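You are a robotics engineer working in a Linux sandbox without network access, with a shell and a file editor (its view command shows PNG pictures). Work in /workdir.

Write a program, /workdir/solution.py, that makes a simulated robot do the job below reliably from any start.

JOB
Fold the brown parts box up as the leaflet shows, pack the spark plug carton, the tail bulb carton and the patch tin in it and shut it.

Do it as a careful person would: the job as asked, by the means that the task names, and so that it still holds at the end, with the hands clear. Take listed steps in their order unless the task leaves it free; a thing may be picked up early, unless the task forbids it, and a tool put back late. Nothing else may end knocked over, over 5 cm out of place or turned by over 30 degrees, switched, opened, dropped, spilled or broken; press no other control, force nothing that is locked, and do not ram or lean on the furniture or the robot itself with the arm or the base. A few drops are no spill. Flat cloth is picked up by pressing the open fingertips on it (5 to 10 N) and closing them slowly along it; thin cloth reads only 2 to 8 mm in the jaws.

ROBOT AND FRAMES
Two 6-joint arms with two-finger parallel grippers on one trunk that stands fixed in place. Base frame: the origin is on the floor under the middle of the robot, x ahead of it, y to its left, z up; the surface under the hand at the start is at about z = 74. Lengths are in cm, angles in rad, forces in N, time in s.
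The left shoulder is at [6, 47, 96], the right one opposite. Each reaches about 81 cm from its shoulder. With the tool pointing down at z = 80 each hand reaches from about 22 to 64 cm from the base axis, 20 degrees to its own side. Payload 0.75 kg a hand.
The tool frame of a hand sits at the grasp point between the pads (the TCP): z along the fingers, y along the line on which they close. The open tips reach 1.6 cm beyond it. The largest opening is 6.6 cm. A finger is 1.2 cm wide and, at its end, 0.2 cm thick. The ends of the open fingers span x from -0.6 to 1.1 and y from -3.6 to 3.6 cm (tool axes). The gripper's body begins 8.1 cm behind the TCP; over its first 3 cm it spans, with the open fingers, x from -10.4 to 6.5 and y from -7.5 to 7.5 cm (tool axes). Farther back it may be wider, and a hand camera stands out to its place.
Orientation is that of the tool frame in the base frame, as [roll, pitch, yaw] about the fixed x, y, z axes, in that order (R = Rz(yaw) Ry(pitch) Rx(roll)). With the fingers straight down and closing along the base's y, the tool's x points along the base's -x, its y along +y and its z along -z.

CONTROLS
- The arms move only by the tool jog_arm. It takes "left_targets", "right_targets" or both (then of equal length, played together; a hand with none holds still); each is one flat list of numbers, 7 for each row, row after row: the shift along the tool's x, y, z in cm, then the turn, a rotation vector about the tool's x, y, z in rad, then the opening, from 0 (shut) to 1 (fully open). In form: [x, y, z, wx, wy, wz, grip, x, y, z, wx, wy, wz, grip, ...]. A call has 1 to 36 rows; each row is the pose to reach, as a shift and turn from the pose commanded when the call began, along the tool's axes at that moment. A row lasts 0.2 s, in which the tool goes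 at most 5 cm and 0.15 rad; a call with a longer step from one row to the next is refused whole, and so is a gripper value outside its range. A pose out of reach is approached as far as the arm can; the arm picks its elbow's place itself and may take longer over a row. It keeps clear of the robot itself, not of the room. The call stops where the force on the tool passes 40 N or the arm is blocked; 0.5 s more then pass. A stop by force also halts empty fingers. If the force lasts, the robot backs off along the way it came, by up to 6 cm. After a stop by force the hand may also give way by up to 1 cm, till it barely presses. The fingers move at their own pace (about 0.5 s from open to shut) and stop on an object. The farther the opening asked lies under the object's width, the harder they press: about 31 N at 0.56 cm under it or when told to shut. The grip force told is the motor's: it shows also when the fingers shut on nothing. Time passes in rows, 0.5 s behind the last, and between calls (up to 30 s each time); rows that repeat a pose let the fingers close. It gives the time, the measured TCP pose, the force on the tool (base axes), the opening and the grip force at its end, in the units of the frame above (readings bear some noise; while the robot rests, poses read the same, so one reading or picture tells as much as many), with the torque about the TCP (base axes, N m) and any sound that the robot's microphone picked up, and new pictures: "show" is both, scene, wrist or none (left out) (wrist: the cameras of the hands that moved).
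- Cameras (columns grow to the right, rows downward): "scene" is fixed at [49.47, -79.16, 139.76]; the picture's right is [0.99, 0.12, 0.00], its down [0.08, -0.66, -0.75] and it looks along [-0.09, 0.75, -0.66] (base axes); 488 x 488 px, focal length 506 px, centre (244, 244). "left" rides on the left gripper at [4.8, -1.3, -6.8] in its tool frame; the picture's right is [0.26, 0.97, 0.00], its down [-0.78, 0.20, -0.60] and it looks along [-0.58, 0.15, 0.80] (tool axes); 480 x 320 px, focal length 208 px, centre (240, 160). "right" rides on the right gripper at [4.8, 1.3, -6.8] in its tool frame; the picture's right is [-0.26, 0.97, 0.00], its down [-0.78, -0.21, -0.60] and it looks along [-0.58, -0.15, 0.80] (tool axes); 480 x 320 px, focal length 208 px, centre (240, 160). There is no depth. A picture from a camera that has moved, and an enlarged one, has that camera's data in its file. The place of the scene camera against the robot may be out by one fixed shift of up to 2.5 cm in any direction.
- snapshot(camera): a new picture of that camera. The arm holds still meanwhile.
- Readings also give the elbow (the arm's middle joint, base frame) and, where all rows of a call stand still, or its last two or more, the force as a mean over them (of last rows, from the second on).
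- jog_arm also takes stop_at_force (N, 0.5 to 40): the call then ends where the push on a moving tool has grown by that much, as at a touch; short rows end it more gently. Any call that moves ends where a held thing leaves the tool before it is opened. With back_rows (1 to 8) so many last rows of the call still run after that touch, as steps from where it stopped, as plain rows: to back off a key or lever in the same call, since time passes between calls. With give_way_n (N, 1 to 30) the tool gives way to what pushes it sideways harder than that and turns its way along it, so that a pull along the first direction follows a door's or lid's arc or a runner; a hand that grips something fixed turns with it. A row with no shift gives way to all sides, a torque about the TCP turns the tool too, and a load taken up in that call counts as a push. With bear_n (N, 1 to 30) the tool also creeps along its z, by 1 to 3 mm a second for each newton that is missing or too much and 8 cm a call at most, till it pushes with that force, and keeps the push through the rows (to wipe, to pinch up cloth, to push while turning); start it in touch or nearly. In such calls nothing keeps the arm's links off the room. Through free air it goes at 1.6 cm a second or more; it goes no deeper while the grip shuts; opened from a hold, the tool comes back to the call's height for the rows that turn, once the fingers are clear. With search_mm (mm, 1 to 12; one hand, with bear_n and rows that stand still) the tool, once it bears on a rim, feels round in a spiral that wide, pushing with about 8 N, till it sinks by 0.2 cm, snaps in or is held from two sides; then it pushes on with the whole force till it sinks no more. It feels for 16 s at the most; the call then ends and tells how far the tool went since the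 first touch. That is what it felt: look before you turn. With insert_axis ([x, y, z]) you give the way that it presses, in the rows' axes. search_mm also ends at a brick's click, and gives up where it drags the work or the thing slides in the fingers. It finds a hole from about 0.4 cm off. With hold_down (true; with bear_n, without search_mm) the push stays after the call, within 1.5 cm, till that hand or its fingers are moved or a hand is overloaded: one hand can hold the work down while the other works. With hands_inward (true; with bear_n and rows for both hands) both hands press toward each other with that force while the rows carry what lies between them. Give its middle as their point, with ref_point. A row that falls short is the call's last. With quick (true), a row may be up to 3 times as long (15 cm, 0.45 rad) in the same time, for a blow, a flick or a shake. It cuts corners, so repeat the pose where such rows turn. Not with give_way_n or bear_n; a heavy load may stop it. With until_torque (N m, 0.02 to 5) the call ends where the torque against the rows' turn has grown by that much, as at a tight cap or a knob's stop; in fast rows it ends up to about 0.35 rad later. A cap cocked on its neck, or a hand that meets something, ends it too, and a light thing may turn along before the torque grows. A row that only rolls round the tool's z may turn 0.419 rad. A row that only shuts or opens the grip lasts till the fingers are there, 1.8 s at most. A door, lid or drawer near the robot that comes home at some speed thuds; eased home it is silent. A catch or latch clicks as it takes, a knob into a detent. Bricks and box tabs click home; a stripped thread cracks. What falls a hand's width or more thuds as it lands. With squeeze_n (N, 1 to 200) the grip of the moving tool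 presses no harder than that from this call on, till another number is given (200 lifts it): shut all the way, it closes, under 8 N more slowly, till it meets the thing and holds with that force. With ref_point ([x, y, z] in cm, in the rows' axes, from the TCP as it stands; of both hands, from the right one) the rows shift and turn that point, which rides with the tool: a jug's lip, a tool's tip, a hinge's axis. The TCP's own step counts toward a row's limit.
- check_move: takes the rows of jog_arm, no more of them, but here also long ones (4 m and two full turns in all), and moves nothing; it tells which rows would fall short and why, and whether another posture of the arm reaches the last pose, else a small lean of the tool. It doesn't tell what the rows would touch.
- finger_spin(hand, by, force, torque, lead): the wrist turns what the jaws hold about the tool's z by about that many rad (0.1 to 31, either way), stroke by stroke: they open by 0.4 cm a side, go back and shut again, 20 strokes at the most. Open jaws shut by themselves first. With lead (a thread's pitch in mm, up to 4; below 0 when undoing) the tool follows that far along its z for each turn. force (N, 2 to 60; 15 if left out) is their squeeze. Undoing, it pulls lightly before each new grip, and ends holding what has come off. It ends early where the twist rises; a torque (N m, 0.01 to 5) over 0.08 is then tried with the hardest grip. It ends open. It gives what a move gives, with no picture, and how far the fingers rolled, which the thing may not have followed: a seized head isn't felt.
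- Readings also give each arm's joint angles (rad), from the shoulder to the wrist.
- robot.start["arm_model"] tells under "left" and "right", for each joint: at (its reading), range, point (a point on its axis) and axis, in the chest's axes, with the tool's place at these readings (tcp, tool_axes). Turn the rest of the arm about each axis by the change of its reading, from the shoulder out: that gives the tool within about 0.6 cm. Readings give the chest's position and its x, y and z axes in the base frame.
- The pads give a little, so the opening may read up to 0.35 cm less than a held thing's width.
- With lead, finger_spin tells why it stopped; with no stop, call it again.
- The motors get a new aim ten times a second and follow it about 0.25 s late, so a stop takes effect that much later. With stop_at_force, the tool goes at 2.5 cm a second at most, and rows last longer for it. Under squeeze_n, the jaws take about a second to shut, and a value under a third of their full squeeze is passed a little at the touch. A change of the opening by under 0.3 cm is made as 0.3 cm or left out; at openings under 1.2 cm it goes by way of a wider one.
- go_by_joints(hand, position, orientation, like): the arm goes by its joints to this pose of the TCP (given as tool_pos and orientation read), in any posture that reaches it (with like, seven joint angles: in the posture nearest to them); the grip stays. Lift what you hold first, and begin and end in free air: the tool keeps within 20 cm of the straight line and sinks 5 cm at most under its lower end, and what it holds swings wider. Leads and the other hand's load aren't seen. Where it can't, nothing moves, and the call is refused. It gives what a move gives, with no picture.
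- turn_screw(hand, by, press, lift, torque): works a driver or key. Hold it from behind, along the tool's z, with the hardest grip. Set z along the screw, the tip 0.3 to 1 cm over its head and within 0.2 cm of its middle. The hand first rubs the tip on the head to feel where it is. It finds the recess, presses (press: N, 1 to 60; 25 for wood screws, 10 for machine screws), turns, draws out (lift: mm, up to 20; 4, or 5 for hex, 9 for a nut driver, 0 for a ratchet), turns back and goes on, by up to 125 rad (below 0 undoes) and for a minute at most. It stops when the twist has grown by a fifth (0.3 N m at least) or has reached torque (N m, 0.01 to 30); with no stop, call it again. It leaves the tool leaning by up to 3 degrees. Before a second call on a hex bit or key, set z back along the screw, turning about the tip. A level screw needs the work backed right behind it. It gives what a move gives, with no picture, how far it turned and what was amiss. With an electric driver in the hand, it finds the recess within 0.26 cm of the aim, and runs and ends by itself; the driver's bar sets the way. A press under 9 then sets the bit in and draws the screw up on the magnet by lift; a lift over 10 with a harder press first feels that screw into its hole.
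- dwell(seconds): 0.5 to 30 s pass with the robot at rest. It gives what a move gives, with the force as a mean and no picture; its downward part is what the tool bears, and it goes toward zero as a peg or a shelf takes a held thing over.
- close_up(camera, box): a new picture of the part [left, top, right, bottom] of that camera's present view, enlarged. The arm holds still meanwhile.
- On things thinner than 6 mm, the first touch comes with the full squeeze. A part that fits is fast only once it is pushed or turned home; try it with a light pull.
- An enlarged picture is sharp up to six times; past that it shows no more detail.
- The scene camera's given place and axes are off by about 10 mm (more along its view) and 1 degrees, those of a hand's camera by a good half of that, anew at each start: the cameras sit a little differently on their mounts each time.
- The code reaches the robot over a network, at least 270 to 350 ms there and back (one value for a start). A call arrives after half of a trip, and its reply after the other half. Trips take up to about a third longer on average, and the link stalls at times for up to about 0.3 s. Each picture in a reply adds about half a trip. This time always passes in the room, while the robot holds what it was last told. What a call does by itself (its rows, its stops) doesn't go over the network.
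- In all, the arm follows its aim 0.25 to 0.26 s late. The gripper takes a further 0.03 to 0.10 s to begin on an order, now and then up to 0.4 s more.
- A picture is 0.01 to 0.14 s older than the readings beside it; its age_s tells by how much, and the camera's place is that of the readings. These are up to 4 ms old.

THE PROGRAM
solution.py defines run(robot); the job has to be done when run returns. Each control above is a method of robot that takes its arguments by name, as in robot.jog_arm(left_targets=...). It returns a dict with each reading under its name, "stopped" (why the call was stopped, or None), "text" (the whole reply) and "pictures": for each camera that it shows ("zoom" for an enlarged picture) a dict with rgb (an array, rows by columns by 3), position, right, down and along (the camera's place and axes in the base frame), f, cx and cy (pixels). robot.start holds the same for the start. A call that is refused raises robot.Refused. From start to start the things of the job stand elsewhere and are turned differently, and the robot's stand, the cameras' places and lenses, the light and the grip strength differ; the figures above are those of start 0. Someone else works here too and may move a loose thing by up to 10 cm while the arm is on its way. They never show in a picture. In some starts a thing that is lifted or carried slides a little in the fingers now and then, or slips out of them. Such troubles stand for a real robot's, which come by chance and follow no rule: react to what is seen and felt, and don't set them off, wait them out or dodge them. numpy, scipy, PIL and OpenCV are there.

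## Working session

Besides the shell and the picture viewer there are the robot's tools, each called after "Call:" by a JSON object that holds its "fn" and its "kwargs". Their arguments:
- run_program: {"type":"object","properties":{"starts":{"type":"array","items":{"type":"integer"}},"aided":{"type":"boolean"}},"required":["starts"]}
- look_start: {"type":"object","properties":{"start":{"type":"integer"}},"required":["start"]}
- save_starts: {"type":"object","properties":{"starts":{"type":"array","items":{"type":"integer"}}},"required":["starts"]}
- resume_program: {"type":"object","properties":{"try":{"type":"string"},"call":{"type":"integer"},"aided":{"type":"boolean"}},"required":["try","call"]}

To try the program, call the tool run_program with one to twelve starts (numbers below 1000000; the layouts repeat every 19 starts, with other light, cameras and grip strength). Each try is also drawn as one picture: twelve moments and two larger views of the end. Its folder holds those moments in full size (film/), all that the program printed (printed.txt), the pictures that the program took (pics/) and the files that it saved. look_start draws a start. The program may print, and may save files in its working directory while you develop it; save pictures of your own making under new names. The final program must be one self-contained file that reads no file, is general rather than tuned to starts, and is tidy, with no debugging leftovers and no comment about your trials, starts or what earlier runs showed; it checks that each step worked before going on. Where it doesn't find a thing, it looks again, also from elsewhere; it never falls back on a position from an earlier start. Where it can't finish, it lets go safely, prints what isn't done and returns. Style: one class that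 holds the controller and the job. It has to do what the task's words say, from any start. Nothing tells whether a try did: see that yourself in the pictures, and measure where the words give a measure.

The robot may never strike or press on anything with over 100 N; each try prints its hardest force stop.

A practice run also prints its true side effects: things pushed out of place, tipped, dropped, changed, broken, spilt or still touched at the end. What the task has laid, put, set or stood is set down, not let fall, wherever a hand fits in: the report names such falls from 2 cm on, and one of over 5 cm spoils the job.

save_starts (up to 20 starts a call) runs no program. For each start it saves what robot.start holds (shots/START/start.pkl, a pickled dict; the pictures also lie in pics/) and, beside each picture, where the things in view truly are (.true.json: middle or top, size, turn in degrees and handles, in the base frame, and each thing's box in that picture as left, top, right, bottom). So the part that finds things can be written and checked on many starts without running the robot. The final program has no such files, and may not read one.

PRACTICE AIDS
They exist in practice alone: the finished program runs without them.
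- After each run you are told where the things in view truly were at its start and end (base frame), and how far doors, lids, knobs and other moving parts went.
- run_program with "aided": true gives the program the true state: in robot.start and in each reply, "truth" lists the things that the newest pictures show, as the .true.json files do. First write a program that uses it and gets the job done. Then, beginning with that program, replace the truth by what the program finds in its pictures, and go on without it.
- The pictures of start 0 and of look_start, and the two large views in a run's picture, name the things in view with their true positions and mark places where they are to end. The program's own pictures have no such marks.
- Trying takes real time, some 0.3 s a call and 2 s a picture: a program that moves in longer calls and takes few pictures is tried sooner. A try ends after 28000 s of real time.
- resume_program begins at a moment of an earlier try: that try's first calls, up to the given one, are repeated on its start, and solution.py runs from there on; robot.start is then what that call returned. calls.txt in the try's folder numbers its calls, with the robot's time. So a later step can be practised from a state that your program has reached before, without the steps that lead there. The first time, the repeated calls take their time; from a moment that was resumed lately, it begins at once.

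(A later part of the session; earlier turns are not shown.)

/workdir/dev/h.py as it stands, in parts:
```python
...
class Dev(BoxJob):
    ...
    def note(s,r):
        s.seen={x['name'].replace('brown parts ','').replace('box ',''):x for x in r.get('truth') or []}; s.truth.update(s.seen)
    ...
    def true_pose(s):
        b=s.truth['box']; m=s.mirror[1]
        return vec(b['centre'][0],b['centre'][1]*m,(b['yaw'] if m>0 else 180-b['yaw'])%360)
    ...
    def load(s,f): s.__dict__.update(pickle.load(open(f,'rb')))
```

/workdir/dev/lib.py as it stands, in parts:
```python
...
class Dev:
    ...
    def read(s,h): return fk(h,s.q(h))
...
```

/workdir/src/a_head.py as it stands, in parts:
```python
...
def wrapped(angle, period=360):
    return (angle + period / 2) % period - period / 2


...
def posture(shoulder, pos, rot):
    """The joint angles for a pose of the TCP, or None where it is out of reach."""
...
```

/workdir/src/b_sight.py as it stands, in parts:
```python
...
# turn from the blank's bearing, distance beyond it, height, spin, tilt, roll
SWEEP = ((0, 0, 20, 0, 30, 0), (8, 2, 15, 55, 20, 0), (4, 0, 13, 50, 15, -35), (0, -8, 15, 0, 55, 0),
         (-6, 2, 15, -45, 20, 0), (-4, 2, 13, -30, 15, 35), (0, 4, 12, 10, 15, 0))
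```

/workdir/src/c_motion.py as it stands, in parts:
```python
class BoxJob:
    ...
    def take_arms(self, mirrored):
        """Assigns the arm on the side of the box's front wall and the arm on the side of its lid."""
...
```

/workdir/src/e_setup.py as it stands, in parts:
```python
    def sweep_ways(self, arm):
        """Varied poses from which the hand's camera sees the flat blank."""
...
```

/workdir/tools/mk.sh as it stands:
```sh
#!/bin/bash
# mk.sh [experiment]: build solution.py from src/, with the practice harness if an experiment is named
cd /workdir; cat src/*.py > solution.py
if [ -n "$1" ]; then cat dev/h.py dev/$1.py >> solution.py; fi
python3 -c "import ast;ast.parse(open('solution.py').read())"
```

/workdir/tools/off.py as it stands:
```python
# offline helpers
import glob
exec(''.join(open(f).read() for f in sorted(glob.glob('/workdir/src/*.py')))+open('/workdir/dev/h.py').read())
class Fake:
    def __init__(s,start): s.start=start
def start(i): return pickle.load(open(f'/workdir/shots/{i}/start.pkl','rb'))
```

```bash
cd /workdir; cat dev/prim.py; sed -n 1,220p dev/lib.py
```

```text
U=A([0,0,1.]); N=None
class Pinch:
    """one hand pivoting about a fingertip, in the plane square to a crease"""
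    def __init__(s,d,h,hinge,n,e,tilt):
        s.d,s.h,s.hinge,s.n,s.e=d,h,A(hinge,float),A(n,float),e; s.tilt=tilt if callable(tilt) else (lambda r:tilt); s.sg=d.jaw(n,e,10)[1]; s.side=-1
    def way(s,u,z,roll,w,P=0,grip=None):
        d=s.d; t=s.tilt(roll); R,_=d.jaw(s.n,s.e,t,roll); d.loc[s.h]=A([.85 if t>0 else -.15,s.side*s.sg*w/2,1.65])
        return (d.B(*(s.hinge+s.n*u+U*z))-R@d.loc[s.h],R,min(1,w/6.6) if grip is None else grip,A([0,0,-P]))
    def go(s,*ws,tag=None,**k):
        s.d.go(**{s.h:[s.way(*w) for w in ws]},**k)
        if tag is not None: s.rep(tag)
    def share(s):
        r=s.d.r; h=s.h; t=A(r[h+'_ft_torque'])@(s.d.bR@np.cross(s.n,U))*100
        return .5+t/max(r[h+'_force'][2],5)/max(r[h+'_width'],3)
    def rep(s,tag):
        d,h=s.d,s.h; p,R=d.read(h); w=d.r[h+'_width']; f=lambda k:d.toB(p+R@[.85,k*s.sg*w/2,1.65])-s.hinge
        g=lambda v:'(%.2f %.2f %.2f)'%(v@s.n,v@unit(s.e),v[2])
        print(d.n,tag,'in',g(f(-1)),'out',g(f(1)),'w',w,'sh %.1f'%s.share(),'F',A(d.r[h+'_force']).round().astype(int),d.ang())
def toe(k,side):
    d=k.d; p,R=d.read(k.h); v=d.toB(p+R@[d.loc[k.h][0],side*k.sg*d.r[k.h+'_width']/2,1.65])-k.hinge
    return A([v@k.n,v[2]])
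def peel(k,r,P=20,top=32,hold=0,S=12,first=True):
    d,h=k.d,k.h; w=min(6.6,r+1.7); m=r+.4-w/2
    k.side=0; ro=-deg(.3/w)
    if first: p,R,g,_=k.way(m,8,ro,w); d.travel(h,(d.toB(p+R@d.loc[h]),R,g))
    k.go((m,1.2,ro,w) if first else (m,1.9,ro,w)); d.settle(h)
    k.go((m,.15,ro,w),(m,.15,ro,w,P),step=.5,rest=2)
    for i in range(3):
        if k.share()>.15: break
        ro-=.8; k.go((m,.15,ro,w,P),rest=2)
    for i in range(4):
        if k.share()<.6: break
        ro+=.5; k.go((m,.15,ro,w,P),rest=2)
    k.rep('seated'); k.hinge[2]+=toe(k,1)[1]+.08
    w-=.7; k.go((m+.1,.15,ro,w,P),rest=3,squeeze_n=15)
    k.side=-1; u=toe(k,-1)[0]; w=d.r[h+'_width']; g=(w-1.1)/6.6; rr=w+u
    fit=lambda ro:-u*np.cos(rad(ro))+np.sqrt(rr*rr-(u*np.sin(rad(ro)))**2)
    k.go(*[(u+.1,.3,a,fit(a),P*(1-.2*a/48),g) for a in np.linspace(0,top,6)],turn=.06,squeeze_n=S,tag='peel')
    ok=d.r[h+'_width']>fit(top)-.35
    if hold and ok: d.call('dwell',seconds=hold); k.rep('held')
    w=d.r[h+'_width']
    k.go((u,.3,top-8,w,3,g),(u,.4,top-12,w+.5,0),(u,.5,top-14,w+1,0),(u,.5,top-14,6.6,0),(u,.5,0,6.6,0),tag='open'); d.fix()
    return ok
def arc(r,a,roll,w,dd=1.4):
    c,s=np.cos(rad(a)),np.sin(rad(a)); b=rad(roll-6.5)
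    return (r*c+.15*s+dd*np.sin(b),.15+r*s-.15*c-dd*np.cos(b),roll,w,0,0)
def capture(k,r):
    k.side=1
    k.go((r+.4,.1,-10,6.6,2),(r+.1,.1,-10,5.6,2),(r,.1,-10,4.8,2),rest=2,tag='again',squeeze_n=12)
    k.go((r-.1,.1,-10,3.7,0,0),rest=3,tag='wedge')
    k.go(arc(r,30,-8,2.4),step=.4,tag='lift')
    k.go(arc(r,50,-4,1.3),step=.4,tag='lift',squeeze_n=20)
    k.go(arc(r,80,0,.3),step=.4,rest=2,tag='captured')
    if k.d.r[k.h+'_width']<.15: raise RuntimeError('missed')
def over(k,r,final,hold):
    d=k.d; k.side=0; at=lambda a:(-(r-1.5)*np.sin(rad(a)),.15+(r-1.5)*np.cos(rad(a)),a,0,0,0)
    k.go(*[at(a) for a in np.linspace(0,final,7)],turn=.07,rest=2,tag='over')
    if hold: d.call('dwell',seconds=hold); k.rep('held')
    k.go(*[at(a) for a in np.linspace(final,0,5)[1:]],turn=.1,tag='back')
def crease(d,h,hinge,n,e,r,tilt,final=60,hold=30,top=38,**kw):
    k=Pinch(d,h,hinge,n,e,tilt); peel(k,r,top=top,**kw) or peel(k,r,top=top,first=False,**kw) or peel(k,r,top=top,first=False,**kw); capture(k,r); over(k,r,final,hold)
    return k
def slide(d,h,x,y,yaw):
    """carry the held blank over the table to this pose"""
    d.fix(); p,R=d.aim[h]; bR=Rz(rad(yaw)); T=bR@d.bR.T
    d.go(**{h:[(A([x,y,74.])+T@(p-d.bc),T@R)]},step=1,turn=.05); d.settle(h); d.fix(); print('slid',d.bc,d.ang())
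def letgo(d,h,w=2.5,up=5):
    d.go(**{h:[(N,N,w/6.6)]},rest=2); p,R=d.aim[h]; d.go(**{h:[(p-R[:,2]*up,)]}); d.rep(h,'off')
PARK={'right':(26,-38,100),'left':(26,38,100)}
def grab_side(d,h,sx,Y,tilt):
    sy=-1 if h=='left' else 1
    R,sg=d.jaw((sx,0,0),(0,-sy,0),tilt)
    d.tip(h,[((sx*10.2,Y,10),R,4/6.6),((sx*10.2,Y,3.2),R)],loc=TIP); d.settle(h)
    d.go(**{h:[(N,N,0)]},rest=3,squeeze_n=20); print('grabbed',d.r[h+'_width'],d.ang())
def hold(d,h,X,Y,tilt,P=10,z=.3,R=None,loc=(.85,0,1.65)):
    p=d.B(X,Y,z); az=deg(np.arctan2(*(p-SH[h])[1::-1])); R=tool_R(az,tilt) if R is None else R
    d.travel(h,((X,Y,z+8),R,0),loc=loc); d.tip(h,[((X,Y,z+1),R)]); d.tip(h,[((X,Y,z),R),((X,Y,z),R,0,(0,0,-P))],step=.5,rest=2); d.rep(h,'hold')
def park(d,h):
    d.travel(h,(d.toB(A(PARK[h])-U*1.65),tool_R(0,0),1),loc=TIP)
def unhold(d,h,up=10):
    p,R=d.aim[h]; d.go(**{h:[(p,R,N,(0,0,0)),(p+U*up,)]})
def ear(d,h,sx,sy,top=155,hold=0,z=3.0,rr=3.6):
    u=lambda a:A([-sx*np.sin(rad(a)),sy*np.cos(rad(a)),0])
    def tool(a,sg): x=d.bR@u(a)*sg; return np.stack([x,np.cross(-U,x),-U],1)
    out=d.B(sx*9,sy*7)-SH[h]; sg=-np.sign(d.bR@u(80)@out)
    def way(a,w=0,dx=0,zz=z): return (A([sx*(9.75+dx),sy*7.3,zz])+rr*u(a),tool(a,sg),w/6.6)
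    d.travel(h,way(0,3.5,.4,8),loc=TIP); d.tip(h,[way(0,3.5,.4)]); d.settle(h)
    d.tip(h,[way(0,0,.4)],rest=2,squeeze_n=12); d.rep(h,'grip w%.2f'%d.r[h+'_width'])
    d.tip(h,[way(a,zz=z+.2*np.sin(rad(a))) for a in range(0,91,15)],turn=.14); d.rep(h,'90')
    d.tip(h,[way(a,zz=z+.2*np.sin(rad(a))) for a in np.linspace(105,top,4)],turn=.14,rest=2); d.rep(h,'top w%.2f'%d.r[h+'_width'])
    if hold: d.call('dwell',seconds=hold)
    d.tip(h,[way(a,zz=z+.2) for a in np.linspace(top-15,95,4)],turn=.14); d.rep(h,'back')
    d.tip(h,[way(95,3),way(95,3),way(95,3,0,9)]); d.rep(h,'up')
def straddle(k,top=158,r=3.0,ui=-4.9,P=18):
    d,h=k.d,k.h; k.side=-1
    def two(a,rr=r,P=P,z=0):
        v=A([rr*np.cos(rad(a))+.15*np.sin(rad(a))-ui,rr*np.sin(rad(a))-.15*np.cos(rad(a))-.15]); return (ui,.3+z,deg(np.arctan2(v[1],v[0])),np.hypot(*v),P)
    k.go((ui,5,15,6.6),(ui,1.2,15,6.6)); d.settle(h); k.go((ui,.3,15,6.6),(ui,.3,15,6.6,P),step=.5,tag='toe',squeeze_n=20)
    k.go(*[two(a) for a in(80,100,120)],turn=.07,tag='120')
    k.go(*[two(a) for a in np.linspace(130,top,4)],turn=.07,rest=3,tag='top')
    d.call('dwell',seconds=4); k.rep('held')
    k.go(two(140),two(120),two(100),two(80),(ui,.3,15,6.6,2),(ui,.3,15,6.6,0),(ui,6,15,6.6,0),turn=.1,tag='off')
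def chain(bw,lid,flap,s=14.3,r=0,off=0):
    """(Y,z) of a point on the lid (s) or flap (r), off outside its middle plane"""
    v=lambda a:A([np.cos(rad(a)),np.sin(rad(a))]); a=bw+lid+(flap if r else 0)
    return A([7.65,.15])+5.1*v(bw)+s*v(bw+lid)+r*v(a)+off*v(a-90)
import numpy as np, pickle, os, sys, re
from scipy.spatial.transform import Rotation as Rot
np.set_printoptions(precision=2,suppress=True,linewidth=200)
A=np.array
rad=np.radians; deg=np.degrees
SH={'left':A([6,47,96.]),'right':A([6,-47,96.])}
def unit(v):
    v=A(v,float); return v/np.linalg.norm(v)
def rotv(v): return Rot.from_rotvec(v).as_matrix()
def vrot(R): return Rot.from_matrix(R).as_rotvec()
ELB=A([5.95,0,30.]); FORE=30.; HAND=19.97
QLO=A([-3.05,-1.81,0.035,-3.05,-1.83,-3.05]); QHI=A([3.05,1.22,3.1,3.05,2.2,3.05])
def Ry(a):
    c,s=np.cos(a),np.sin(a); return A([[c,0,s],[0,1,0],[-s,0,c]])
def Rz(a):
    c,s=np.cos(a),np.sin(a); return A([[c,-s,0],[s,c,0],[0,0,1.]])
def joints(h,r):
    q=A(r[h+'_joint angles'])[[0,1,3,4,5,6]]
    return q*([-1,1,1,-1,1,-1] if h=='left' else 1)
def fk(h,q,jac=False):
    R0=Rz(q[0]); S=SH[h]; R1=R0@Ry(q[1]); E=S+R1@ELB
    R2=R1@Ry(q[2]); W=E+R2[:,2]*FORE
    R3=R2@Rz(q[3]); R4=R3@Ry(q[4]); R=R4@Rz(q[5]); P=W+R[:,2]*HAND
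    if not jac: return P,R
    ax=A([[0,0,1.],R0[:,1],R0[:,1],R2[:,2],R3[:,1],R[:,2]]); pt=A([S,S,E,W,W,W])
    return P,R,np.vstack([np.cross(ax,P-pt).T,ax.T])
def ik(h,P,R,near=None):
    W=P-R[:,2]*HAND-SH[h]; q0=np.arctan2(W[1],W[0]); r=np.hypot(W[0],W[1]); d=np.hypot(r,W[2]); U=np.linalg.norm(ELB); off=np.arctan2(ELB[0],ELB[2])
    c=(d*d-U*U-FORE*FORE)/(2*U*FORE)
    if abs(c)>1: return None
    b=np.arccos(c); q1=np.arctan2(r,W[2])-np.arctan2(FORE*np.sin(b),U+FORE*np.cos(b))-off; q2=b+off
    M=(Rz(q0)@Ry(q1+q2)).T@R
    q4=np.arccos(np.clip(M[2,2],-1,1)); q3=np.arctan2(M[1,2],M[0,2]); q5=np.arctan2(M[2,1],-M[2,0])
    w=lambda a:(a+np.pi)%(2*np.pi)-np.pi
    c=[A([q0,q1,q2,q3,q4,q5]),A([q0,q1,q2,w(q3+np.pi),-q4,w(q5+np.pi)])]
    if near is None: return c[0]
    return min(c,key=lambda q:np.abs(q-near).sum())
def tool_R(az,tilt,spin=0):
    """tool leaning by tilt (deg) toward azimuth az; spin 0: bracket on top, fingers close across"""
    return Rz(rad(az))@Ry(-rad(tilt))@np.diag([-1.,1,-1])@Rz(rad(spin))
def frame(z,y):
    z=unit(z); y=A(y,float); y=unit(y-z*(y@z)); return np.stack([np.cross(y,z),y,z],1)
KP=A([43,215,215,78,37,10.4]); TIP=A([.35,0,1.65])
def weight(h,q):
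    R0=Rz(q[0]); R1=R0@Ry(q[1]); R2=R1@Ry(q[2]); R3=R2@Rz(q[3]); E=R1@ELB; W=E+R2[:,2]*30; G=W+(R3@Ry(q[4]))[:,2]*8
    out=lambda p:p@R0[:,0]
    return 0.0981*A([0,.48*out(E)+.85*out(E+R2[:,2]*15)+.95*out(G),.85*out(R2[:,2]*15)+.95*out(G-E),-.95*np.cross(R2[:,2],G-W)[2],-.95*np.cross(R3[:,1],G-W)[2],0])
def sag(g): return g*A([0,2.6,2.0,5,3,0])/1000
def fric(g): return (A([1.3,1,3,1.5,3,1])+A([0,1.65,1,0,0,0])*np.abs(g))/1000
PARTS=['right side','left side','right front ear','left front ear','right back ear','left back ear','front wall','wall top','inner wall','back wall','lid','right lid wing','left lid wing','lid flap']
SHORT=['Rs','Ls','Rfe','Lfe','Rbe','Lbe','fw','top','in','bw','lid','Rw','Lw','flap']
OFFS={11:{'left':[1.97,-.22,-.39,-4.64,1.66,3.61],'right':[-1.4,.86,-1.45,1.56,2.98,-3.36]},9:{'left':[.32,.52,-.9,-.02,1.63,3.38],'right':[-.37,-1.06,1.99,2.85,-3.67,-.78]}}
class Dev:
    full=1
    def __init__(s,robot,start=11):
        s.robot=robot; s.r=robot.start; s.n=0; s.scene=robot.start['pictures'].get('scene') or pickle.load(open(f'/workdir/shots/{start}/start.pkl','rb'))['pictures']['scene']
        s.off={h:rad(OFFS[start][h]) for h in SH}
        s.cmd={h:fk(h,joints(h,s.r)-sag(weight(h,joints(h,s.r)))) for h in SH}; s.grip={h:1.0 for h in SH}
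        s.aim={h:s.read(h) for h in SH}; s.dirn={h:np.zeros(6) for h in SH}; s.bias={h:np.zeros(6) for h in SH}; s.trim={h:np.zeros(6) for h in SH}
        s.F={h:np.zeros(3) for h in SH}; s.qlast={h:s.q(h) for h in SH}; s.loc={h:TIP for h in SH}; s.truth={}; s.note(s.r); s.fix()
    def note(s,r):
        if 'left_tool_pos' in r: s.r=r
        s.seen={}
        for x in r.get('truth') or []: s.seen[x['name'].replace('brown parts ','').replace('box ','')]=x
        s.truth.update(s.seen)
        if r.get('stopped'): print('STOPPED',r['stopped'])
        for l in r['text'].split('\n'):
            if 'sound' in l or 'click' in l or 'heard' in l or 'short' in l: print('NOTE',l)
        return r
    def call(s,name,**k):
        s.n+=1
        r=s.note(getattr(s.robot,name)(**k))
        if name in('jog_arm','dwell'):
            with open('joints.txt','a') as f:
                for h in SH:
                    if name=='dwell' or h+'_targets' in k:
                        q=joints(h,r); qc=ik(h,*s.cmd[h],q); qa=ik(h,*s.aim[h],q)
                        if qc is not None and qa is not None: print(s.n,h[0],'q',q,'D',((qc-q)*1000).round(),'E',((q+s.off[h]-qa)*1000).round(),'dir',s.dirn[h].round(1),'t',s.trim[h]*[1,1,1,100,100,100],'e',s.read(h)[0]-s.aim[h][0],'F',A(r[h+'_force']).round(),file=f)
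        return r
    def q(s,h):
        q=joints(h,s.r); q1=ik(h,A(s.r[h+'_tool_pos']),Rot.from_euler('xyz',s.r[h+'_orientation']).as_matrix(),q)
        return q+s.off[h]
    def read(s,h): return fk(h,s.q(h))
    def command(s,h,q,f):
        P,R,J=fk(h,q,True); g=weight(h,q)
        Jt=J[:3]+np.cross(J[3:].T,R@s.loc[h]).T
        dq=Jt.T@(f*[s.full,s.full,1])/100/KP; dq[0]=Jt[:,0]@f/100/KP[0]
        q1=q+dq
        s.dirn[h]=np.clip(s.dirn[h]+(q1-s.qlast[h])/0.002,-1,1); s.qlast[h]=q1
        P,R=fk(h,q1-s.off[h]+s.dirn[h]*fric(g-dq*KP)-sag(g)); return P+s.trim[h][:3],rotv(s.trim[h][3:])@R
    def rows(s,h,way,step,turn):
        p,R=s.aim[h]; g=s.grip[h]; F=s.F[h]; out=[]; warn=None; q=s.q(h); qq=ik(h,p,R,q); q=q if qq is None else qq
        for w in way:
            w=tuple(w)+(None,)*4
            p1=A(w[0],float) if w[0] is not None else p; R1=w[1] if w[1] is not None else R; g1=w[2] if w[2] is not None else g
            F1=A(w[3],float) if w[3] is not None else F
            v=vrot(R.T@R1); n=max(1,int(np.ceil(max(np.linalg.norm(p1-p)/min(step,2.5),np.linalg.norm(v)/turn,(np.linalg.norm(F1)-np.linalg.norm(F))/3))))
            for i in range(1,n+1):
                pp,RR=p+(p1-p)*i/n,R@rotv(v*i/n); q1=ik(h,pp,RR,q)
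                if q1 is None or (q1<QLO).any() or (q1>QHI).any(): raise RuntimeError(f'UNREACH {h} {pp} {q1}')
                else:
                    if np.abs(q1-q).max()>.35 or abs(q1[4])<.25 or q1[1]>1.12: warn=q1
                    q=q1; pp,RR=s.command(h,q,F+(F1-F)*i/n)
                out.append((pp,RR,g1))
            p,R,g,F=p1,R1,g1,F1
        s.aim[h]=(p,R); s.F[h]=F
        if warn is not None: print('WARN',h,warn)
        return out
    def send(s,rows,rest=1,show='none',**kw):
        n=max(map(len,rows.values()))+rest
        todo=[{h:rows[h][min(i,len(rows[h])-1)] for h in rows} for i in range(n)]
        while todo:
            gap=max(max(np.linalg.norm(todo[0][h][0]-s.cmd[h][0])/4.5,np.linalg.norm(vrot(s.cmd[h][1].T@todo[0][h][1]))/.14) for h in rows); m=int(gap)+1
            todo[:0]=[{h:(s.cmd[h][0]+(t[0]-s.cmd[h][0])*i/m,s.cmd[h][1]@rotv(vrot(s.cmd[h][1].T@t[1])*i/m),s.grip[h]) for h,t in todo[0].items()} for i in range(1,m)]
            now,todo=todo[:36],todo[36:]; a={}
            for h in rows:
                p,R=s.cmd[h]; f=[]
                for t in now: p1,R1,g=t[h]; f+=list(R.T@(p1-p))+list(vrot(R.T@R1))+[g]
                a[h+'_targets']=[float(x) for x in f]; s.cmd[h]=(p1,R1); s.grip[h]=g
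            s.call('jog_arm',show='none' if todo else show,**a,**kw)
            why=s.r['stopped']
            if why:
                for h in rows: q=joints(h,s.r); P,R=fk(h,q-sag(weight(h,q))); s.cmd[h]=(P+s.trim[h][:3],rotv(s.trim[h][3:])@R)
                if 'held thing' not in why: break
                i=int(re.search(r'row (\d+)',why).group(1)); todo[:0]=now[i-1:]
        return s.r
    def go(s,left=None,right=None,step=3.0,turn=0.11,**kw):
        return s.send({h:s.rows(h,w,step,turn) for h,w in (('left',left),('right',right)) if w},**kw)
    def settle(s,*hs,tol=.15,n=2):
        for k in range(n):
            rows={}
            for h in hs:
                p,R=s.read(h); pa,Ra=s.aim[h]; e=np.r_[pa-p,vrot(Ra@R.T)]
                if np.linalg.norm(e[:3])<tol and np.linalg.norm(e[3:])<.012: continue
                s.trim[h]+=e*[.75,.75,.75,.5,.5,.5]; qm=s.q(h); q=ik(h,pa,Ra,qm); s.qlast[h]=q-(q-qm)*.75
                rows[h]=[(*s.command(h,q,np.zeros(3)),s.grip[h])]
            if not rows: break
            s.send(rows,rest=1)
    def tip(s,h,way,loc=None,**kw):
        """way of (point in box frame, R, grip, force in box frame) for the tool point loc"""
        if loc is not None: s.loc[h]=A(loc,float)
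        R=s.aim[h][1]; out=[]
        for w in way:
            w=tuple(w)+(None,)*3
            R=w[1] if w[1] is not None else R
            out.append((s.B(*w[0])-R@s.loc[h],R,w[2],s.bR@A(w[3],float) if w[3] is not None else None))
        if kw.pop('dry',False): return out
        return s.go(**{h:out},**kw)
    def at(s,h):
        p,R=s.read(h); return s.toB(p+R@s.loc[h])
    def rep(s,h,tag=''):
        p,R=s.read(h); pc,Rc=s.aim[h]
        print(s.n,tag,h[0],s.at(h),'err',s.bR.T@(p-pc),'F',(s.bR.T@A(s.r.get(h+'_mean force',s.r[h+'_force']))).round(0).astype(int),s.ang())
    def zoom(s,p=None,h=18):
        c=s.scene; p=s.B(0,0,3) if p is None else p
        d=A(p)-c['position']; z=d@c['along']
        u=c['cx']+c['f']*(d@c['right'])/z; v=c['cy']+c['f']*(d@c['down'])/z; h=h*c['f']/z
        u=np.clip(u,h,488-h); v=np.clip(v,h,488-h)
        return s.call('close_up',camera='scene',box=[int(u-h),int(v-h),int(u+h),int(v+h)])
    hide=(); digits=0
    def ang(s):
        b=s.seen.get('box'); t=' '.join(f"{k}={s.seen[n]['now']:.{s.digits}f}" for k,n in zip(SHORT,PARTS) if k not in s.hide and n in s.seen and abs(s.seen[n]['now'])>0.5)
        if b:
            c=s.toB(b['centre']); t+=f" box({c[0]:.1f},{c[1]:.1f},{c[2]:.1f}) y{b['yaw']:.0f} t{b['tilt']}"
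        return t
    def fix(s):
        b=s.truth['box']; s.bc=A([b['centre'][0],b['centre'][1],74.0]); s.bR=Rz(rad(b['yaw']))
    def B(s,x,y,z=0): return s.bc+s.bR@A([x,y,z],float)
    def toB(s,p): return s.bR.T@(A(p)-s.bc)
    def jog(s,h,dqs,grip=None,**kw):
        """raw joint steps added to the command"""
        q=ik(h,*s.cmd[h],s.q(h)); rows=[]
        if grip is not None: s.grip[h]=grip
        for dq in dqs: q=q+A(dq)/1000; rows.append((*fk(h,q),s.grip[h]))
        return s.send({h:rows},**kw)
    def waist(s,h):
        """tangential force (N) from the waist's deflection"""
        q=joints(h,s.r); qc=ik(h,*s.cmd[h],q); P=fk(h,q)[0]-SH[h]
        return (qc[0]-q[0]-s.bias[h][0]*-1)*KP[0]/np.hypot(*P[:2])*100
    def resync(s,up=4):
        """after a resume: lift both hands and tie the commanded pose to the readings"""
        a={}
        for h in SH:
            R=Rot.from_euler('xyz',s.r[h+'_orientation']).as_matrix(); s.grip[h]=round(min(1,max(0,s.r[h+'_width']/6.59)),2)
            a[h+'_targets']=[float(x) for k in(1,2,3,3) for x in [*(R.T@A([0,0,up*k/3])),0,0,0,s.grip[h]]]
        s.call('jog_arm',**a)
        for h in SH:
            q=joints(h,s.r); g=weight(h,q); s.dirn[h]=A([0,-1,0,0,0,0.])
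            s.cmd[h]=fk(h,q-sag(g)+s.dirn[h]*fric(g)); s.aim[h]=s.read(h); s.qlast[h]=s.q(h); s.F[h]=np.zeros(3)
    def pad(s,n,e,tilt,spin=10,lean=0,w=6.6):
        """tool that pushes along n (box frame) with the pad of its rear finger, pointing down and toward e; returns R and the finger's low corner"""
        n=s.bR@unit(n); e=s.bR@unit(e); U=A([0,0,1.])
        z=e*np.sin(rad(tilt))-U*np.cos(rad(tilt)); up=e*np.cos(rad(tilt))+U*np.sin(rad(tilt))
        L=rotv(np.cross(n,U)*rad(lean)); m=n*np.cos(rad(spin))+up*np.sin(rad(spin)); x=-(up*np.cos(rad(spin))-n*np.sin(rad(spin)))
        R=L@np.stack([x,np.cross(z,x),z],1)
        return R,A([.85,-np.sign(R[:,1]@n)*w/2,1.65])
    def rep2(s,tag=''):
        print(s.n,tag,'L',s.at('left'),'%.1f'%s.waist('left'),'R',s.at('right'),'%.1f'%s.waist('right'),s.ang())
    def two(s,l,r,**k):
        return s.go(left=s.tip('left',l,dry=True) if l else None,right=s.tip('right',r,dry=True) if r else None,**k)
    def save(s,name):
        pickle.dump({k:v for k,v in s.__dict__.items() if k!='robot'},open(name+'.pkl','wb')); print('saved',name,'at call',s.n)
    def load(s,f):
        s.__dict__.update(pickle.load(open(f,'rb')))
    def jaw(s,n,e,tilt,roll=0,sgn=None):
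        """tool closing along n (box frame), leaning so that it points down and toward e; roll raises the finger on the +n side"""
        n=s.bR@unit(n); e=s.bR@unit(e); U=A([0,0,1.])
        z=e*np.sin(rad(tilt))-U*np.cos(rad(tilt)); x=-(e*np.cos(rad(tilt))+U*np.sin(rad(tilt)))
        R=np.stack([x,np.cross(z,x),z],1)
        return rotv(np.cross(n,U)*rad(roll))@R,np.sign(R[:,1]@n)
    def travel(s,h,w,loc=None,**kw):
        """by the joints to this way point (box frame)"""
        p,R,g,_=s.tip(h,[w],loc=loc,dry=True)[0]; q0=ik(h,*s.aim[h],s.q(h)); q1=ik(h,p,R,A([0,0,1,0,.5,0.]))
        if q1 is None: raise RuntimeError(f'UNREACH {h} {p}')
        qs=[fk(h,q0+(q1-q0)*t) for t in np.linspace(0,1,41)]
        n=int(max(sum(np.linalg.norm(b[0]-a[0]) for a,b in zip(qs,qs[1:]))/2.3,sum(np.linalg.norm(vrot(a[1].T@b[1])) for a,b in zip(qs,qs[1:]))/.12))+1
        ws=[]
        for t in np.linspace(0,1,n+1)[1:]:
            P,Q=fk(h,q0+(q1-q0)*t); P[2]=max(P[2],s.aim[h][0][2]*(1-t)+p[2]*t); ws.append((P,Q,g))
        return s.go(**{h:ws},turn=.14,**kw)
```

```bash
cd /workdir; for f in e11 e14 e15 e17 e18 e19 e20 e23 e24; do echo "### $f"; cat dev/$f.py; done
```

```text
### e11
def run(robot):
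    d=Dev(robot)
    d.go(right=[(PARK['right'],)])
    crease(d,'left',(9.65,-3,0),(1,0,0),(0,1,0),5.07,lambda r:np.interp(r,[0,40],[10,30]))
    slide(d,'left',41,13,180); letgo(d,'left'); d.fix()
    d.go(left=[(d.B(-10,-5,14),)])
    crease(d,'left',(-9.65,-3,0),(-1,0,0),(0,1,0),5.07,lambda r:np.interp(r,[-10,0,40],[28,22,3])); letgo(d,'left')
    d.save('sides')
### e14
def run(robot):
    d=Dev(robot); d.load('/workdir/runs/043_start11/sides.pkl'); d.fix()
    for sx,tilt in ((-1,lambda r:np.interp(r,[0,40,60],[22,3,3])),(1,lambda r:np.interp(r,[0,40],[10,30]))):
        k=Pinch(d,'left',(9.65*sx,-3,0),(sx,0,0),(0,1,0),tilt); k.side=0
        k.go((.6,9,0,4),(.6,3.6,0,4)); d.settle('left'); k.go((.6,3.6,0,0),rest=3,squeeze_n=20,tag='grab')
        over(k,5.07,60,30)
        if sx>0: slide(d,'left',37,0,180)
        letgo(d,'left'); d.fix()
    d.save('sides')
    hold(d,'right',0,20,8); d.fix()
    ear(d,'left',1,-1,top=152,hold=4); d.fix(); ear(d,'left',-1,-1,top=152,hold=4); d.fix()
    unhold(d,'right'); hold(d,'left',0,-15,15); d.fix()
    ear(d,'right',1,1,top=152,hold=4); d.fix(); ear(d,'right',-1,1,top=152,hold=4)
    park(d,'right'); unhold(d,'left',8); d.fix()
    d.save('ears')
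### e15
def run(robot):
    d=Dev(robot); d.load('/workdir/runs/051_start11/ears.pkl'); d.fix(); d.hide=('Rbe','Lbe')
    k=Pinch(d,'left',(-.2,-13.3,0),(0,-1,0),(-1,0,0),8); r=5.05
    peel(k,r,top=40,hold=5,S=4)
    k.hinge=A([-.2,-7.65,0]); k.side=1
    k.go((11.5,3,-5,6.6),(12.5,2,-45,3.5),tag='out'); d.fix()
    R,_=d.jaw((0,1,0),(-1,0,0),5,-30)
    hold(d,'right',0,1,0,P=12,R=R,loc=TIP); d.fix(); d.settle('left'); d.save('peeled')
    ro=-48; pol=lambda a,r,w:(r*np.cos(rad(a)),.15+r*np.sin(rad(a)),ro,w)
    k.go((11.5,.25,ro,3.5),(9.6,.3,ro,3.5),step=.7,tag='under'); d.zoom()
    k.go(*[pol(a,9.3,3.5) for a in(10,20,30)],step=1,tag='30')
    k.go(*[pol(a,9.1,3.5) for a in(40,50,60,70,80,90,97)],step=1,tag='up'); d.zoom()
    k.go(*[pol(a,9.1,3.5) for a in(80,65,50,40)],(13,5,ro,3.5),tag='off'); d.fix(); d.save('free')
    k.side=-1; w=5.5
    k.go((8.5,6.5,ro,w),tag='out'); d.settle('left')
    k.go(*[pol(a,9,w) for a in(50,60,70,80,90,100)],step=1,tag='100')
    def two(T,L): v=A(L)-T; return (*T,deg(np.arctan2(v[1],v[0])),np.hypot(*v))
    k.go(two((-2.85,8.1),(.6,4.1)),step=.7,tag='45')
    k.go(two((-3.7,6.75),(.5,3.6)),step=.7,turn=.07,tag='70')
    k.go(two((-3.9,5.45),(.5,3.3)),step=.7,turn=.07,tag='90'); d.zoom()
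    k.go(two((-3.5,3.8),(.5,2.8)),step=.7,turn=.07,tag='120')
    k.go(two((-2.6,2.75),(.5,2.5)),step=.7,turn=.07,tag='145'); d.zoom()
    k.side=0
    k.go((-.33,2.1,0,1,0,0),rest=4,squeeze_n=200,tag='pinch'); d.zoom()
    letgo(d,'left',3,6); d.zoom(); d.save('front')
### e17
def run(robot):
    d=Dev(robot); d.load('/workdir/runs/054_start11/half.pkl'); d.fix(); d.hide=('Rbe','Lbe')
    k=Pinch(d,'left',(-.2,-7.65,0),(0,-1,0),(-1,0,0),8); k.side=-1
    def two(T,L): v=A(L)-T; return (*T,deg(np.arctan2(v[1],v[0])),np.hypot(*v))
    k.go(two((-4.1,2.7),(.4,2.3)),step=.7,turn=.07,tag='a')
    k.go(two((-3.5,1.6),(.4,1.5)),step=.7,turn=.07,tag='b')
    k.go(two((-2.5,.9),(.4,.9)),step=.7,turn=.07,tag='c'); d.zoom()
    k.side=0
    k.go((-.7,.8,0,2,0,.3),rest=3,squeeze_n=200,tag='pinch')
    k.go((-.33,.8,0,1,0,0),rest=4,squeeze_n=200,tag='pinch'); print(d.r['left_finger_force']); d.zoom(); d.save('pinched')
    k.go((-.33,.8,8,1,0,0),rest=2,tag='roll')
    k.go((-.33,.8,-8,1,0,0),rest=2,tag='roll')
    k.go((-.33,.8,0,1,0,0),rest=2,tag='roll'); d.zoom()
    d.go(left=[(N,N,.8)],rest=3); k.rep('open'); d.zoom()
### e18
def run(robot):
    d=Dev(robot); d.load('/workdir/runs/055_start11/pinched.pkl'); d.fix(); d.hide=('Rbe','Lbe','Rs','Ls'); d.digits=1
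    k=Pinch(d,'left',(-.2,-7.65,0),(0,-1,0),(-1,0,0),8); k.side=0
    for ro in(-5,5,-5,5,0):
        k.go((-.33,.9,ro,1,0,0),rest=2,tag='roll')
    k.go((-.33,.9,0,1,0,0),rest=5,squeeze_n=10,tag='soft')
    d.call('dwell',seconds=3); k.rep('wait')
    k.go((-.33,.9,0,1,10,0),rest=3,tag='down')
    k.go((-.33,.9,0,1,0,0),rest=5,squeeze_n=5,tag='soft')
    k.go((-.33,.9,0,1,10,0),rest=3,tag='down'); print([x for x in d.r])
    d.go(left=[(N,N,.5)],rest=3); k.rep('open'); d.zoom()
### e19
def run(robot):
    d=Dev(robot); d.load('/workdir/runs/055_start11/pinched.pkl'); d.note(robot.start); d.hide=('Rbe','Lbe','Rs','Ls','Rfe','Lfe','fw','top','in')
    d.resync(0); d.n=162; d.grip['left']=0; d.fix()
    slide(d,'left',42,0,180); letgo(d,'left',3,7); park(d,'left'); d.fix()
    for sx,tilt in((1,2),(-1,lambda r:np.interp(r,[-10,0,45],[10,5,-5]))):
        k=crease(d,'right',(9.2*sx,21.5,0),(sx,0,0),(0,-1,0),4.27,tilt,final=48,hold=4,S=12,P=20,top=32); letgo(d,'right',3,4); d.fix()
        straddle(k); d.fix(); d.zoom(d.B(0,15,3))
    d.save('wings')
    k=crease(d,'right',(0,27.05,0),(0,1,0),(-1,0,0),4.4,3,final=15,hold=0,S=12,P=20,top=32); d.fix(); d.zoom(d.B(0,15,3)); d.save('flap')
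### e20
def run(robot):
    d=Dev(robot); d.load('/workdir/runs/060_start11/flap.pkl'); d.fix(); d.hide=('Rbe','Lbe','Rs','Ls','Rfe','Lfe','fw','top','in')
    hold(d,'left',0,-1,0,P=12,R=d.jaw((0,-1,0),(-1,0,0),8,-20)[0],loc=TIP); d.fix()
    k=Pinch(d,'right',(0,0,0),(0,1,0),(-1,0,0),3); k.side=0
    at=lambda b,f:(*chain(b,0,f,r=2.9),b+f-90,0,0,0)
    k.go(at(2,75),at(5,60),at(10,50),at(20,42),at(30,40),step=1.5,tag='up')
    k.go(at(45,40),at(60,40),step=1.5,tag='up')
    k.go(at(45,48),at(30,55),step=1.5,tag='back'); letgo(d,'right',3,5); d.zoom(d.B(0,8,8),22)
    ro=-45; on=lambda b,l,s,ro=ro:(*chain(b,l,0,s=s,off=.35),ro,0,0,0)
    k.go((31,16,-20,0,0,0),(29,6,ro,0,0,0),on(15,0,12.5),tag='behind')
    k.go(*[on(b,0,12.5) for b in(30,40,50,60,70,80,90)],step=1.5,tag='90'); d.zoom(d.B(0,8,8),22)
    k.go(*[on(b,0,12.5) for b in(80,70,60,50,40)],step=1.5,tag='40')
    unhold(d,'left',10); d.fix(); d.save('open')
    R=d.jaw((1,0,0),(0,1,0),45)[0]
    d.travel('left',((0,-9,13),R,.9),loc=TIP); d.tip('left',[((0,-7.4,6.5),R)]); d.settle('left'); d.tip('left',[((0,-7.4,5.8),R),((0,-7.4,5.8),R,N,(0,0,-12))],step=.5,rest=2); d.rep('left','hold')
    k.go(*[on(b,0,12.5) for b in(50,60,70,80,90)],step=1.5,tag='90')
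    k.go(*[on(90,l,12.5-l/10) for l in(10,20,30,40,50,56)],step=1.5,tag='lid'); d.zoom(d.B(0,2,6),20); d.save('half')
### e23
def run(robot):
    d=Dev(robot); d.load('/workdir/runs/062_start11/half.pkl'); d.fix(); d.hide=('Rbe','Lbe','Rs','Ls','Rfe','Lfe','fw','top','in','Rw','Lw'); d.digits=1
    k=Pinch(d,'right',(0,0,0),(0,1,0),(-1,0,0),3); k.side=0
    d.tip('left',[((0,-7.4,5.8),N,N,(0,0,0)),((0,-11,9),),((0,-14,14),)])
    v=Pinch(d,'left',(0,0,0),(0,-1,0),(-1,0,0),8); v.side=1
    def L(ws,tag='',w=4.2,ro=-40,**kw):
        d.go(left=[(*v.way(-y,z,ro,w)[:3],d.bR@[0,f,-p]) for y,z,f,p in ws],**kw)
        b,l,f=[d.truth[n]['now'] for n in('back wall','lid','lid flap')]; x=d.at('left')-d.toB(d.truth['box']['centre'])*[1,1,0]; x=x[1:]-chain(b,l,0); a=rad(b+l+f)
        d.rep('left',tag+' r %.2f off %.2f'%(x@[np.cos(a),np.sin(a)],x@[np.sin(a),-np.cos(a)]))
    L([(-13,17,0,0),(-6.4,16,0,0)],'above'); d.settle('left')
    L([(-6.4,13.5,0,0),(-6.6,12,0,.5)],'on flap',step=.7,rest=2)
    k.go((5,12,-45,0),(12,8,-12,0),(12,1,-12,0),tag='away'); d.settle('right')
    k.go((9.2,.8,-12,0),step=1,tag='behind'); d.settle('right'); k.go((9.2,.2,-12,0),(9.2,.2,-12,0,15),step=.5,rest=2,tag='stop'); d.zoom(d.B(0,0,6),18); d.save('backed')
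    for y,z,f in((-6.6,10.5,1),(-6.5,9.3,1.5),(-6.3,8.5,2),(-6,8,2.5),(-5.7,7.6,3),(-5.4,7.2,4),(-5.4,6.8,4),(-5.5,6.4,4),(-5.7,6,4)):
        L([(y,z,f,.5)],'push',step=.5,rest=1)
        if d.seen.get('lid',{}).get('now',90)<50: return
    d.zoom(d.B(0,0,6),18); d.save('in')
### e24
def run(robot):
    d=Dev(robot); d.load('/workdir/runs/069_start11/pressed.pkl'); d.hide=('Rbe','Lbe','Rs','Ls','Rfe','Lfe','Rw','Lw'); d.digits=1
    v=Pinch(d,'left',(0,0,0),(0,-1,0),(-1,0,0),8); v.side=1
    d.go(left=[v.way(8.5,2.8,-40,4.2,0),v.way(9,6,-40,4.2,0),v.way(11,12,-40,4.2,0)],step=1); d.fix()
    v.side=0
    v.go((5,11,-10,0),(5,8.5,-10,0),tag='over'); d.settle('left')
    for z,P in((7,1),(6.5,2),(6,3),(5.5,3),(5.4,6),(5.4,10)):
        v.go((5,z,-10,0,P),step=.4,rest=2,tag='press')
    d.call('dwell',seconds=4); d.zoom(d.B(0,0,3),15)
    v.go((5,5.4,-10,0,0),(5,12,-10,0,0),tag='free'); d.call('dwell',seconds=10); d.zoom(d.B(0,0,3),15); d.hide=(); print(d.ang()); d.call('dwell',seconds=30);  d.zoom(d.B(0,0,3),15); print(d.ang()); print(d.truth)
```

View /workdir/start0/pics/000_scene.png

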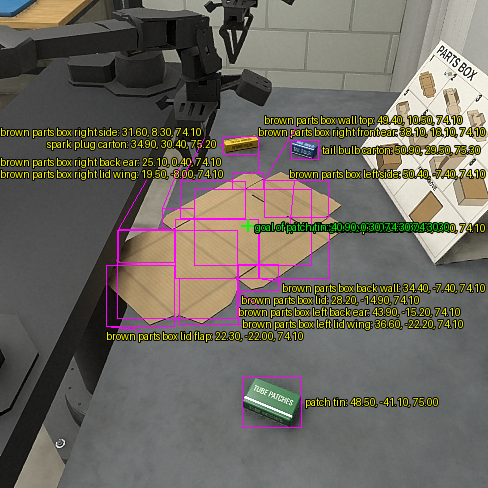

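```bash
cd /workdir; ls runs | head -80 | tr '\n' ' '; ls runs/00*/pics | head -60; ls pics | head; cat tools/mont.py tools/last.sh
```

```text
002_start6 003_start16 003_start9 004_start16 005_start11 006_start11 007_start11 008_start18 009_start18 010_start11 011_start11 011_start9 012_start11 013_start11 014_start11 015_start11 016_start11 017_start11 018_start11 019_start11 020_start11 021_start11 022_start11 023_start11 024_start11 025_start11 026_start11 027_start11 028_start11 029_start11 030_start11 031_start11 032_start11 033_start11 034_start11 035_start11 036_start11 037_start11 038_start11 039_start11 040_start11 041_start11 042_start11 043_start11 044_start11 045_start11 046_start11 047_start11 048_start11 049_start11 050_start11 051_start11 052_start11 053_start11 054_start11 055_start11 056_start11 057_start11 058_start11 059_start11 060_start11 061_start11 062_start11 063_start11 064_start11 065_start11 066_start11 067_start11 068_start11 069_start11 070_start11 runs/002_start6/pics:
000_left.json
000_left.png
000_right.json
000_right.png
000_scene.json
000_scene.png
001_zoom.json
001_zoom.png
002_zoom.json
002_zoom.png
003_zoom.json
003_zoom.png
004_zoom.json
004_zoom.png
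005_zoom.json
005_zoom.png
006_zoom.json
006_zoom.png

runs/003_start16/pics:
000_left.json
000_left.png
000_right.json
000_right.png
000_scene.json
000_scene.png
001_zoom.json
001_zoom.png
002_zoom.json
002_zoom.png
003_zoom.json
003_zoom.png
004_zoom.json
004_zoom.png
005_zoom.json
005_zoom.png
006_zoom.json
006_zoom.png
007_zoom.json
007_zoom.png
008_zoom.json
008_zoom.png
009_zoom.json
009_zoom.png
010_zoom.json
010_zoom.png

runs/003_start9/pics:
000_left.json
000_left.png
000_right.json
000_right.png
000_scene.json
000_scene.png
001_zoom.json
001_zoom.png
002_zoom.json
002_zoom.png
003_zoom.json
a.png
all0.png
all12.png
b.png
t1.pkl
import sys
from PIL import Image, ImageDraw
out=sys.argv[1]; cols=int(sys.argv[2]); sc=float(sys.argv[3]); fs=sys.argv[4:]
ims=[Image.open(f).convert('RGB') for f in fs]
w=int(max(i.size[0] for i in ims)*sc); h=int(max(i.size[1] for i in ims)*sc)
W=Image.new('RGB',(w*cols,h*((len(ims)+cols-1)//cols)))
for j,(im,f) in enumerate(zip(ims,fs)):
    im=im.resize((int(im.size[0]*sc),int(im.size[1]*sc)),Image.LANCZOS)
    ImageDraw.Draw(im).text((3,3),f.split('/')[-1][:-4],fill=(255,255,0))
    W.paste(im,((j%cols)*w,(j//cols)*h))
W.save(out)
#!/bin/bash
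# montage of the newest run's zoom pictures, and the head of its prints
r=$(ls -d /workdir/runs/* | tail -1); echo $r
n=$(wc -c < $r/printed.txt); if [ $n -gt 2900 ]; then head -c $((n-2800)) $r/printed.txt; fi
f=$(ls $r/pics/*zoom.png 2>/dev/null); [ -n "$f" ] && python3 /workdir/tools/mont.py /workdir/pics/a.png ${1:-3} ${2:-0.9} $f
```

```bash
cd /workdir; python3 tools/mont.py pics/a.png 3 0.9 runs/002_start6/pics/00[1-6]_zoom.png
```

```text
(no output)
```

View /workdir/pics/a.png

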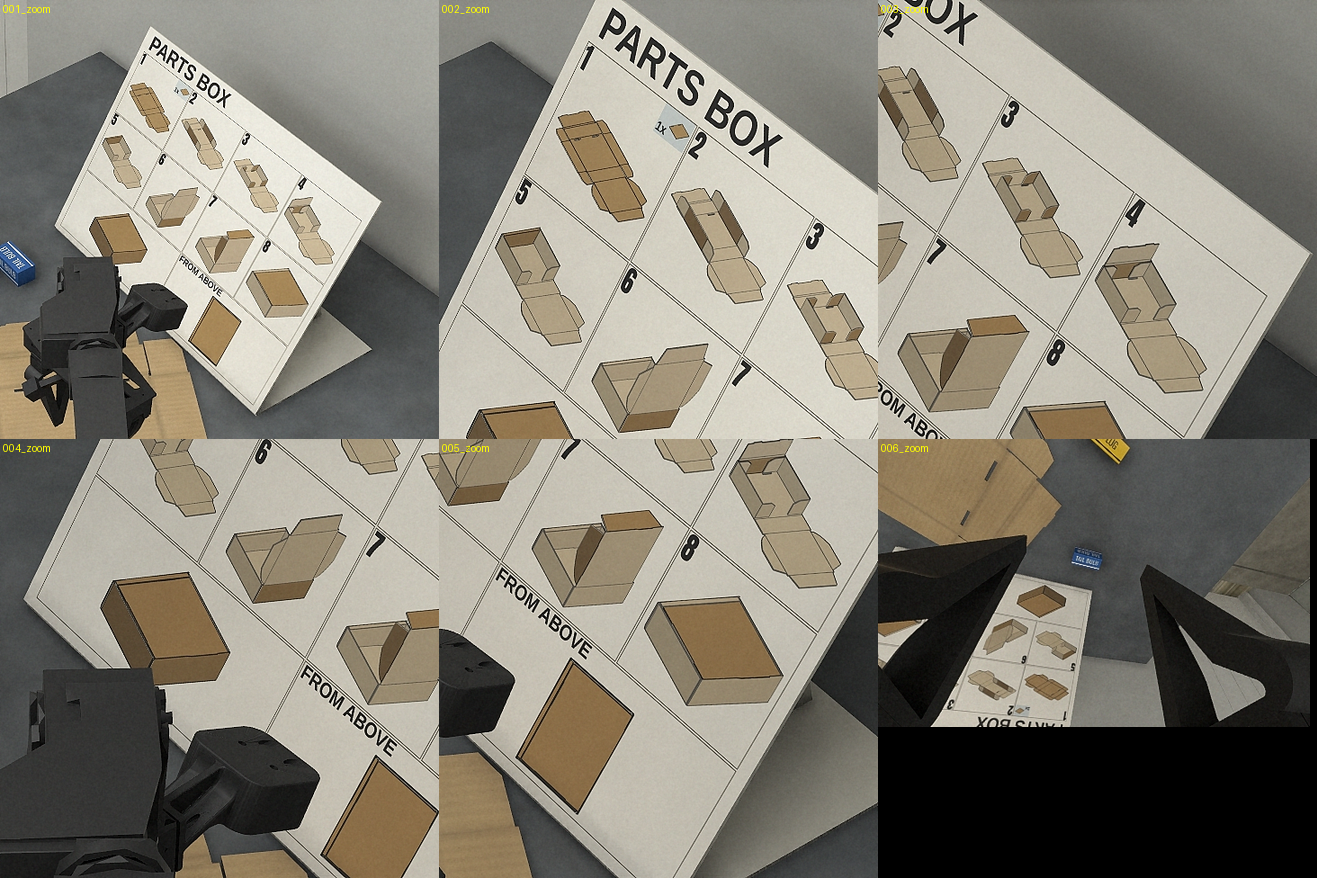

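```bash
cd /workdir; python3 - <<'E'
import re
s=open('src/b_sight.py').read()
i=s.index('SWEEP = (')
s=s[:i]+'''SWEEP = ((0, -6, 22, 0, 25, 0), (8, 2, 15, 55, 15, 0), (4, 0, 13, 60, 5, 30), (0, 4, 12, 10, 38, 0),
         (-6, 2, 15, -50, 15, 0), (-4, 2, 13, -55, 5, -30), (0, -2, 11, 5, 5, 0))


'''
open('src/b_sight.py','w').write(s)
E
cat > /tmp/t.py <<'E'
exec(open('/workdir/tools/off.py').read())
for i in (0,2,5,9,11,16):
    d=Dev(Fake(start(i)))
    import json
    tr=json.load(open(glob.glob(f'/workdir/shots/{i}/pics/*scene*.true.json')[0]))
    d.note({'truth':tr if isinstance(tr,list) else tr['things']})
    if abs(wrapped(d.true_pose()[2]))<90: d.take_arms(True)
    d.pose=d.true_pose(); print(i,d.pose)
    for arm in d.arms:
        ws=d.sweep_ways(arm); print(len(ws))
        if i in(0,11):
            for w in ws: print('  ',w.pos,posture(arm.shoulder,w.pos,w.rot))
E
python3 /tmp/t.py
```

```text
0 [ 41.    0.4 140. ]
7
   [39.31  9.71 96.  ] [-0.84  0.25  1.65 -0.    0.81 -0.  ]
   [50.29  9.55 89.  ] [-0.78  0.79  0.93  0.23  1.29 -1.09]
   [40.4  13.52 87.  ] [-0.89  0.87  0.91  0.29  1.8  -1.14]
   [45.98  2.26 86.  ] [-0.89  0.61  1.49  0.35  0.4  -0.49]
   [39.91 -0.05 89.  ] [-0.87  0.77  0.96 -0.22  1.26  1.  ]
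   [35.41  9.06 87.  ] [-0.78  0.85  0.96 -0.32  1.76  1.07]
   [41.98  6.73 85.  ] [-0.84  0.71  1.21  0.01  1.14 -0.09]
6
   [ 29.16 -14.45  96.  ] [ 0.95 -0.06  2.05 -0.    0.72 -0.  ]
   [ 38.97 -12.18  89.  ] [ 0.91  0.43  1.57 -0.27  1.03  1.18]
   [ 35.19 -11.51  87.  ] [ 1.    0.78  1.08 -0.28  1.72  1.17]
   [29.57 -5.24 89.  ] [ 0.97  0.42  1.59  0.26  1.   -1.09]
   [31.01 -6.08 87.  ] [ 0.89  0.85  0.96  0.32  1.76 -1.07]
   [ 31.48 -11.19  85.  ] [ 0.96  0.4   1.75 -0.01  0.9   0.1 ]
2 [ 46.4  -1.6 167. ]
7
6
5 [ 44.8  17.2 150. ]
6
7
9 [ 43.6   6.5 188. ]
6
7
11 [ 44.5   6.3 180. ]
6
   [40.1  15.38 96.  ] [-0.75  0.14  1.8   0.    0.77  0.  ]
   [50.74 15.86 89.  ] [-0.69  0.65  1.2   0.24  1.17 -1.12]
   [42.22 17.84 87.  ] [-0.8   0.81  1.04  0.28  1.74 -1.16]
   [41.87  5.97 89.  ] [-0.78  0.63  1.22 -0.23  1.14  1.03]
   [39.18 11.62 87.  ] [-0.69  0.87  0.91 -0.32  1.78  1.07]
   [43.03 12.66 85.  ] [-0.75  0.59  1.42  0.01  1.05 -0.09]
7
   [ 40.36 -11.04  96.  ] [ 0.81  0.24  1.66 -0.    0.81  0.  ]
   [ 51.3  -11.21  89.  ] [ 0.75  0.78  0.95 -0.23  1.28  1.09]
   [ 41.3  -14.87  87.  ] [ 0.85  0.86  0.94 -0.29  1.79  1.14]
   [47.26 -3.81 86.  ] [ 0.85  0.61  1.51 -0.35  0.4   0.5 ]
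   [41.3  -1.31 89.  ] [ 0.84  0.76  0.99  0.22  1.25 -1.  ]
   [ 36.49 -10.27  87.  ] [ 0.75  0.84  0.98  0.32  1.75 -1.08]
   [43.12 -8.15 85.  ] [ 0.81  0.7   1.22 -0.01  1.13  0.09]
16 [ 44.5  13.  140. ]
6
7
```

```bash
cd /workdir; tools/mk.sh x1
```

```text
(no output)
```

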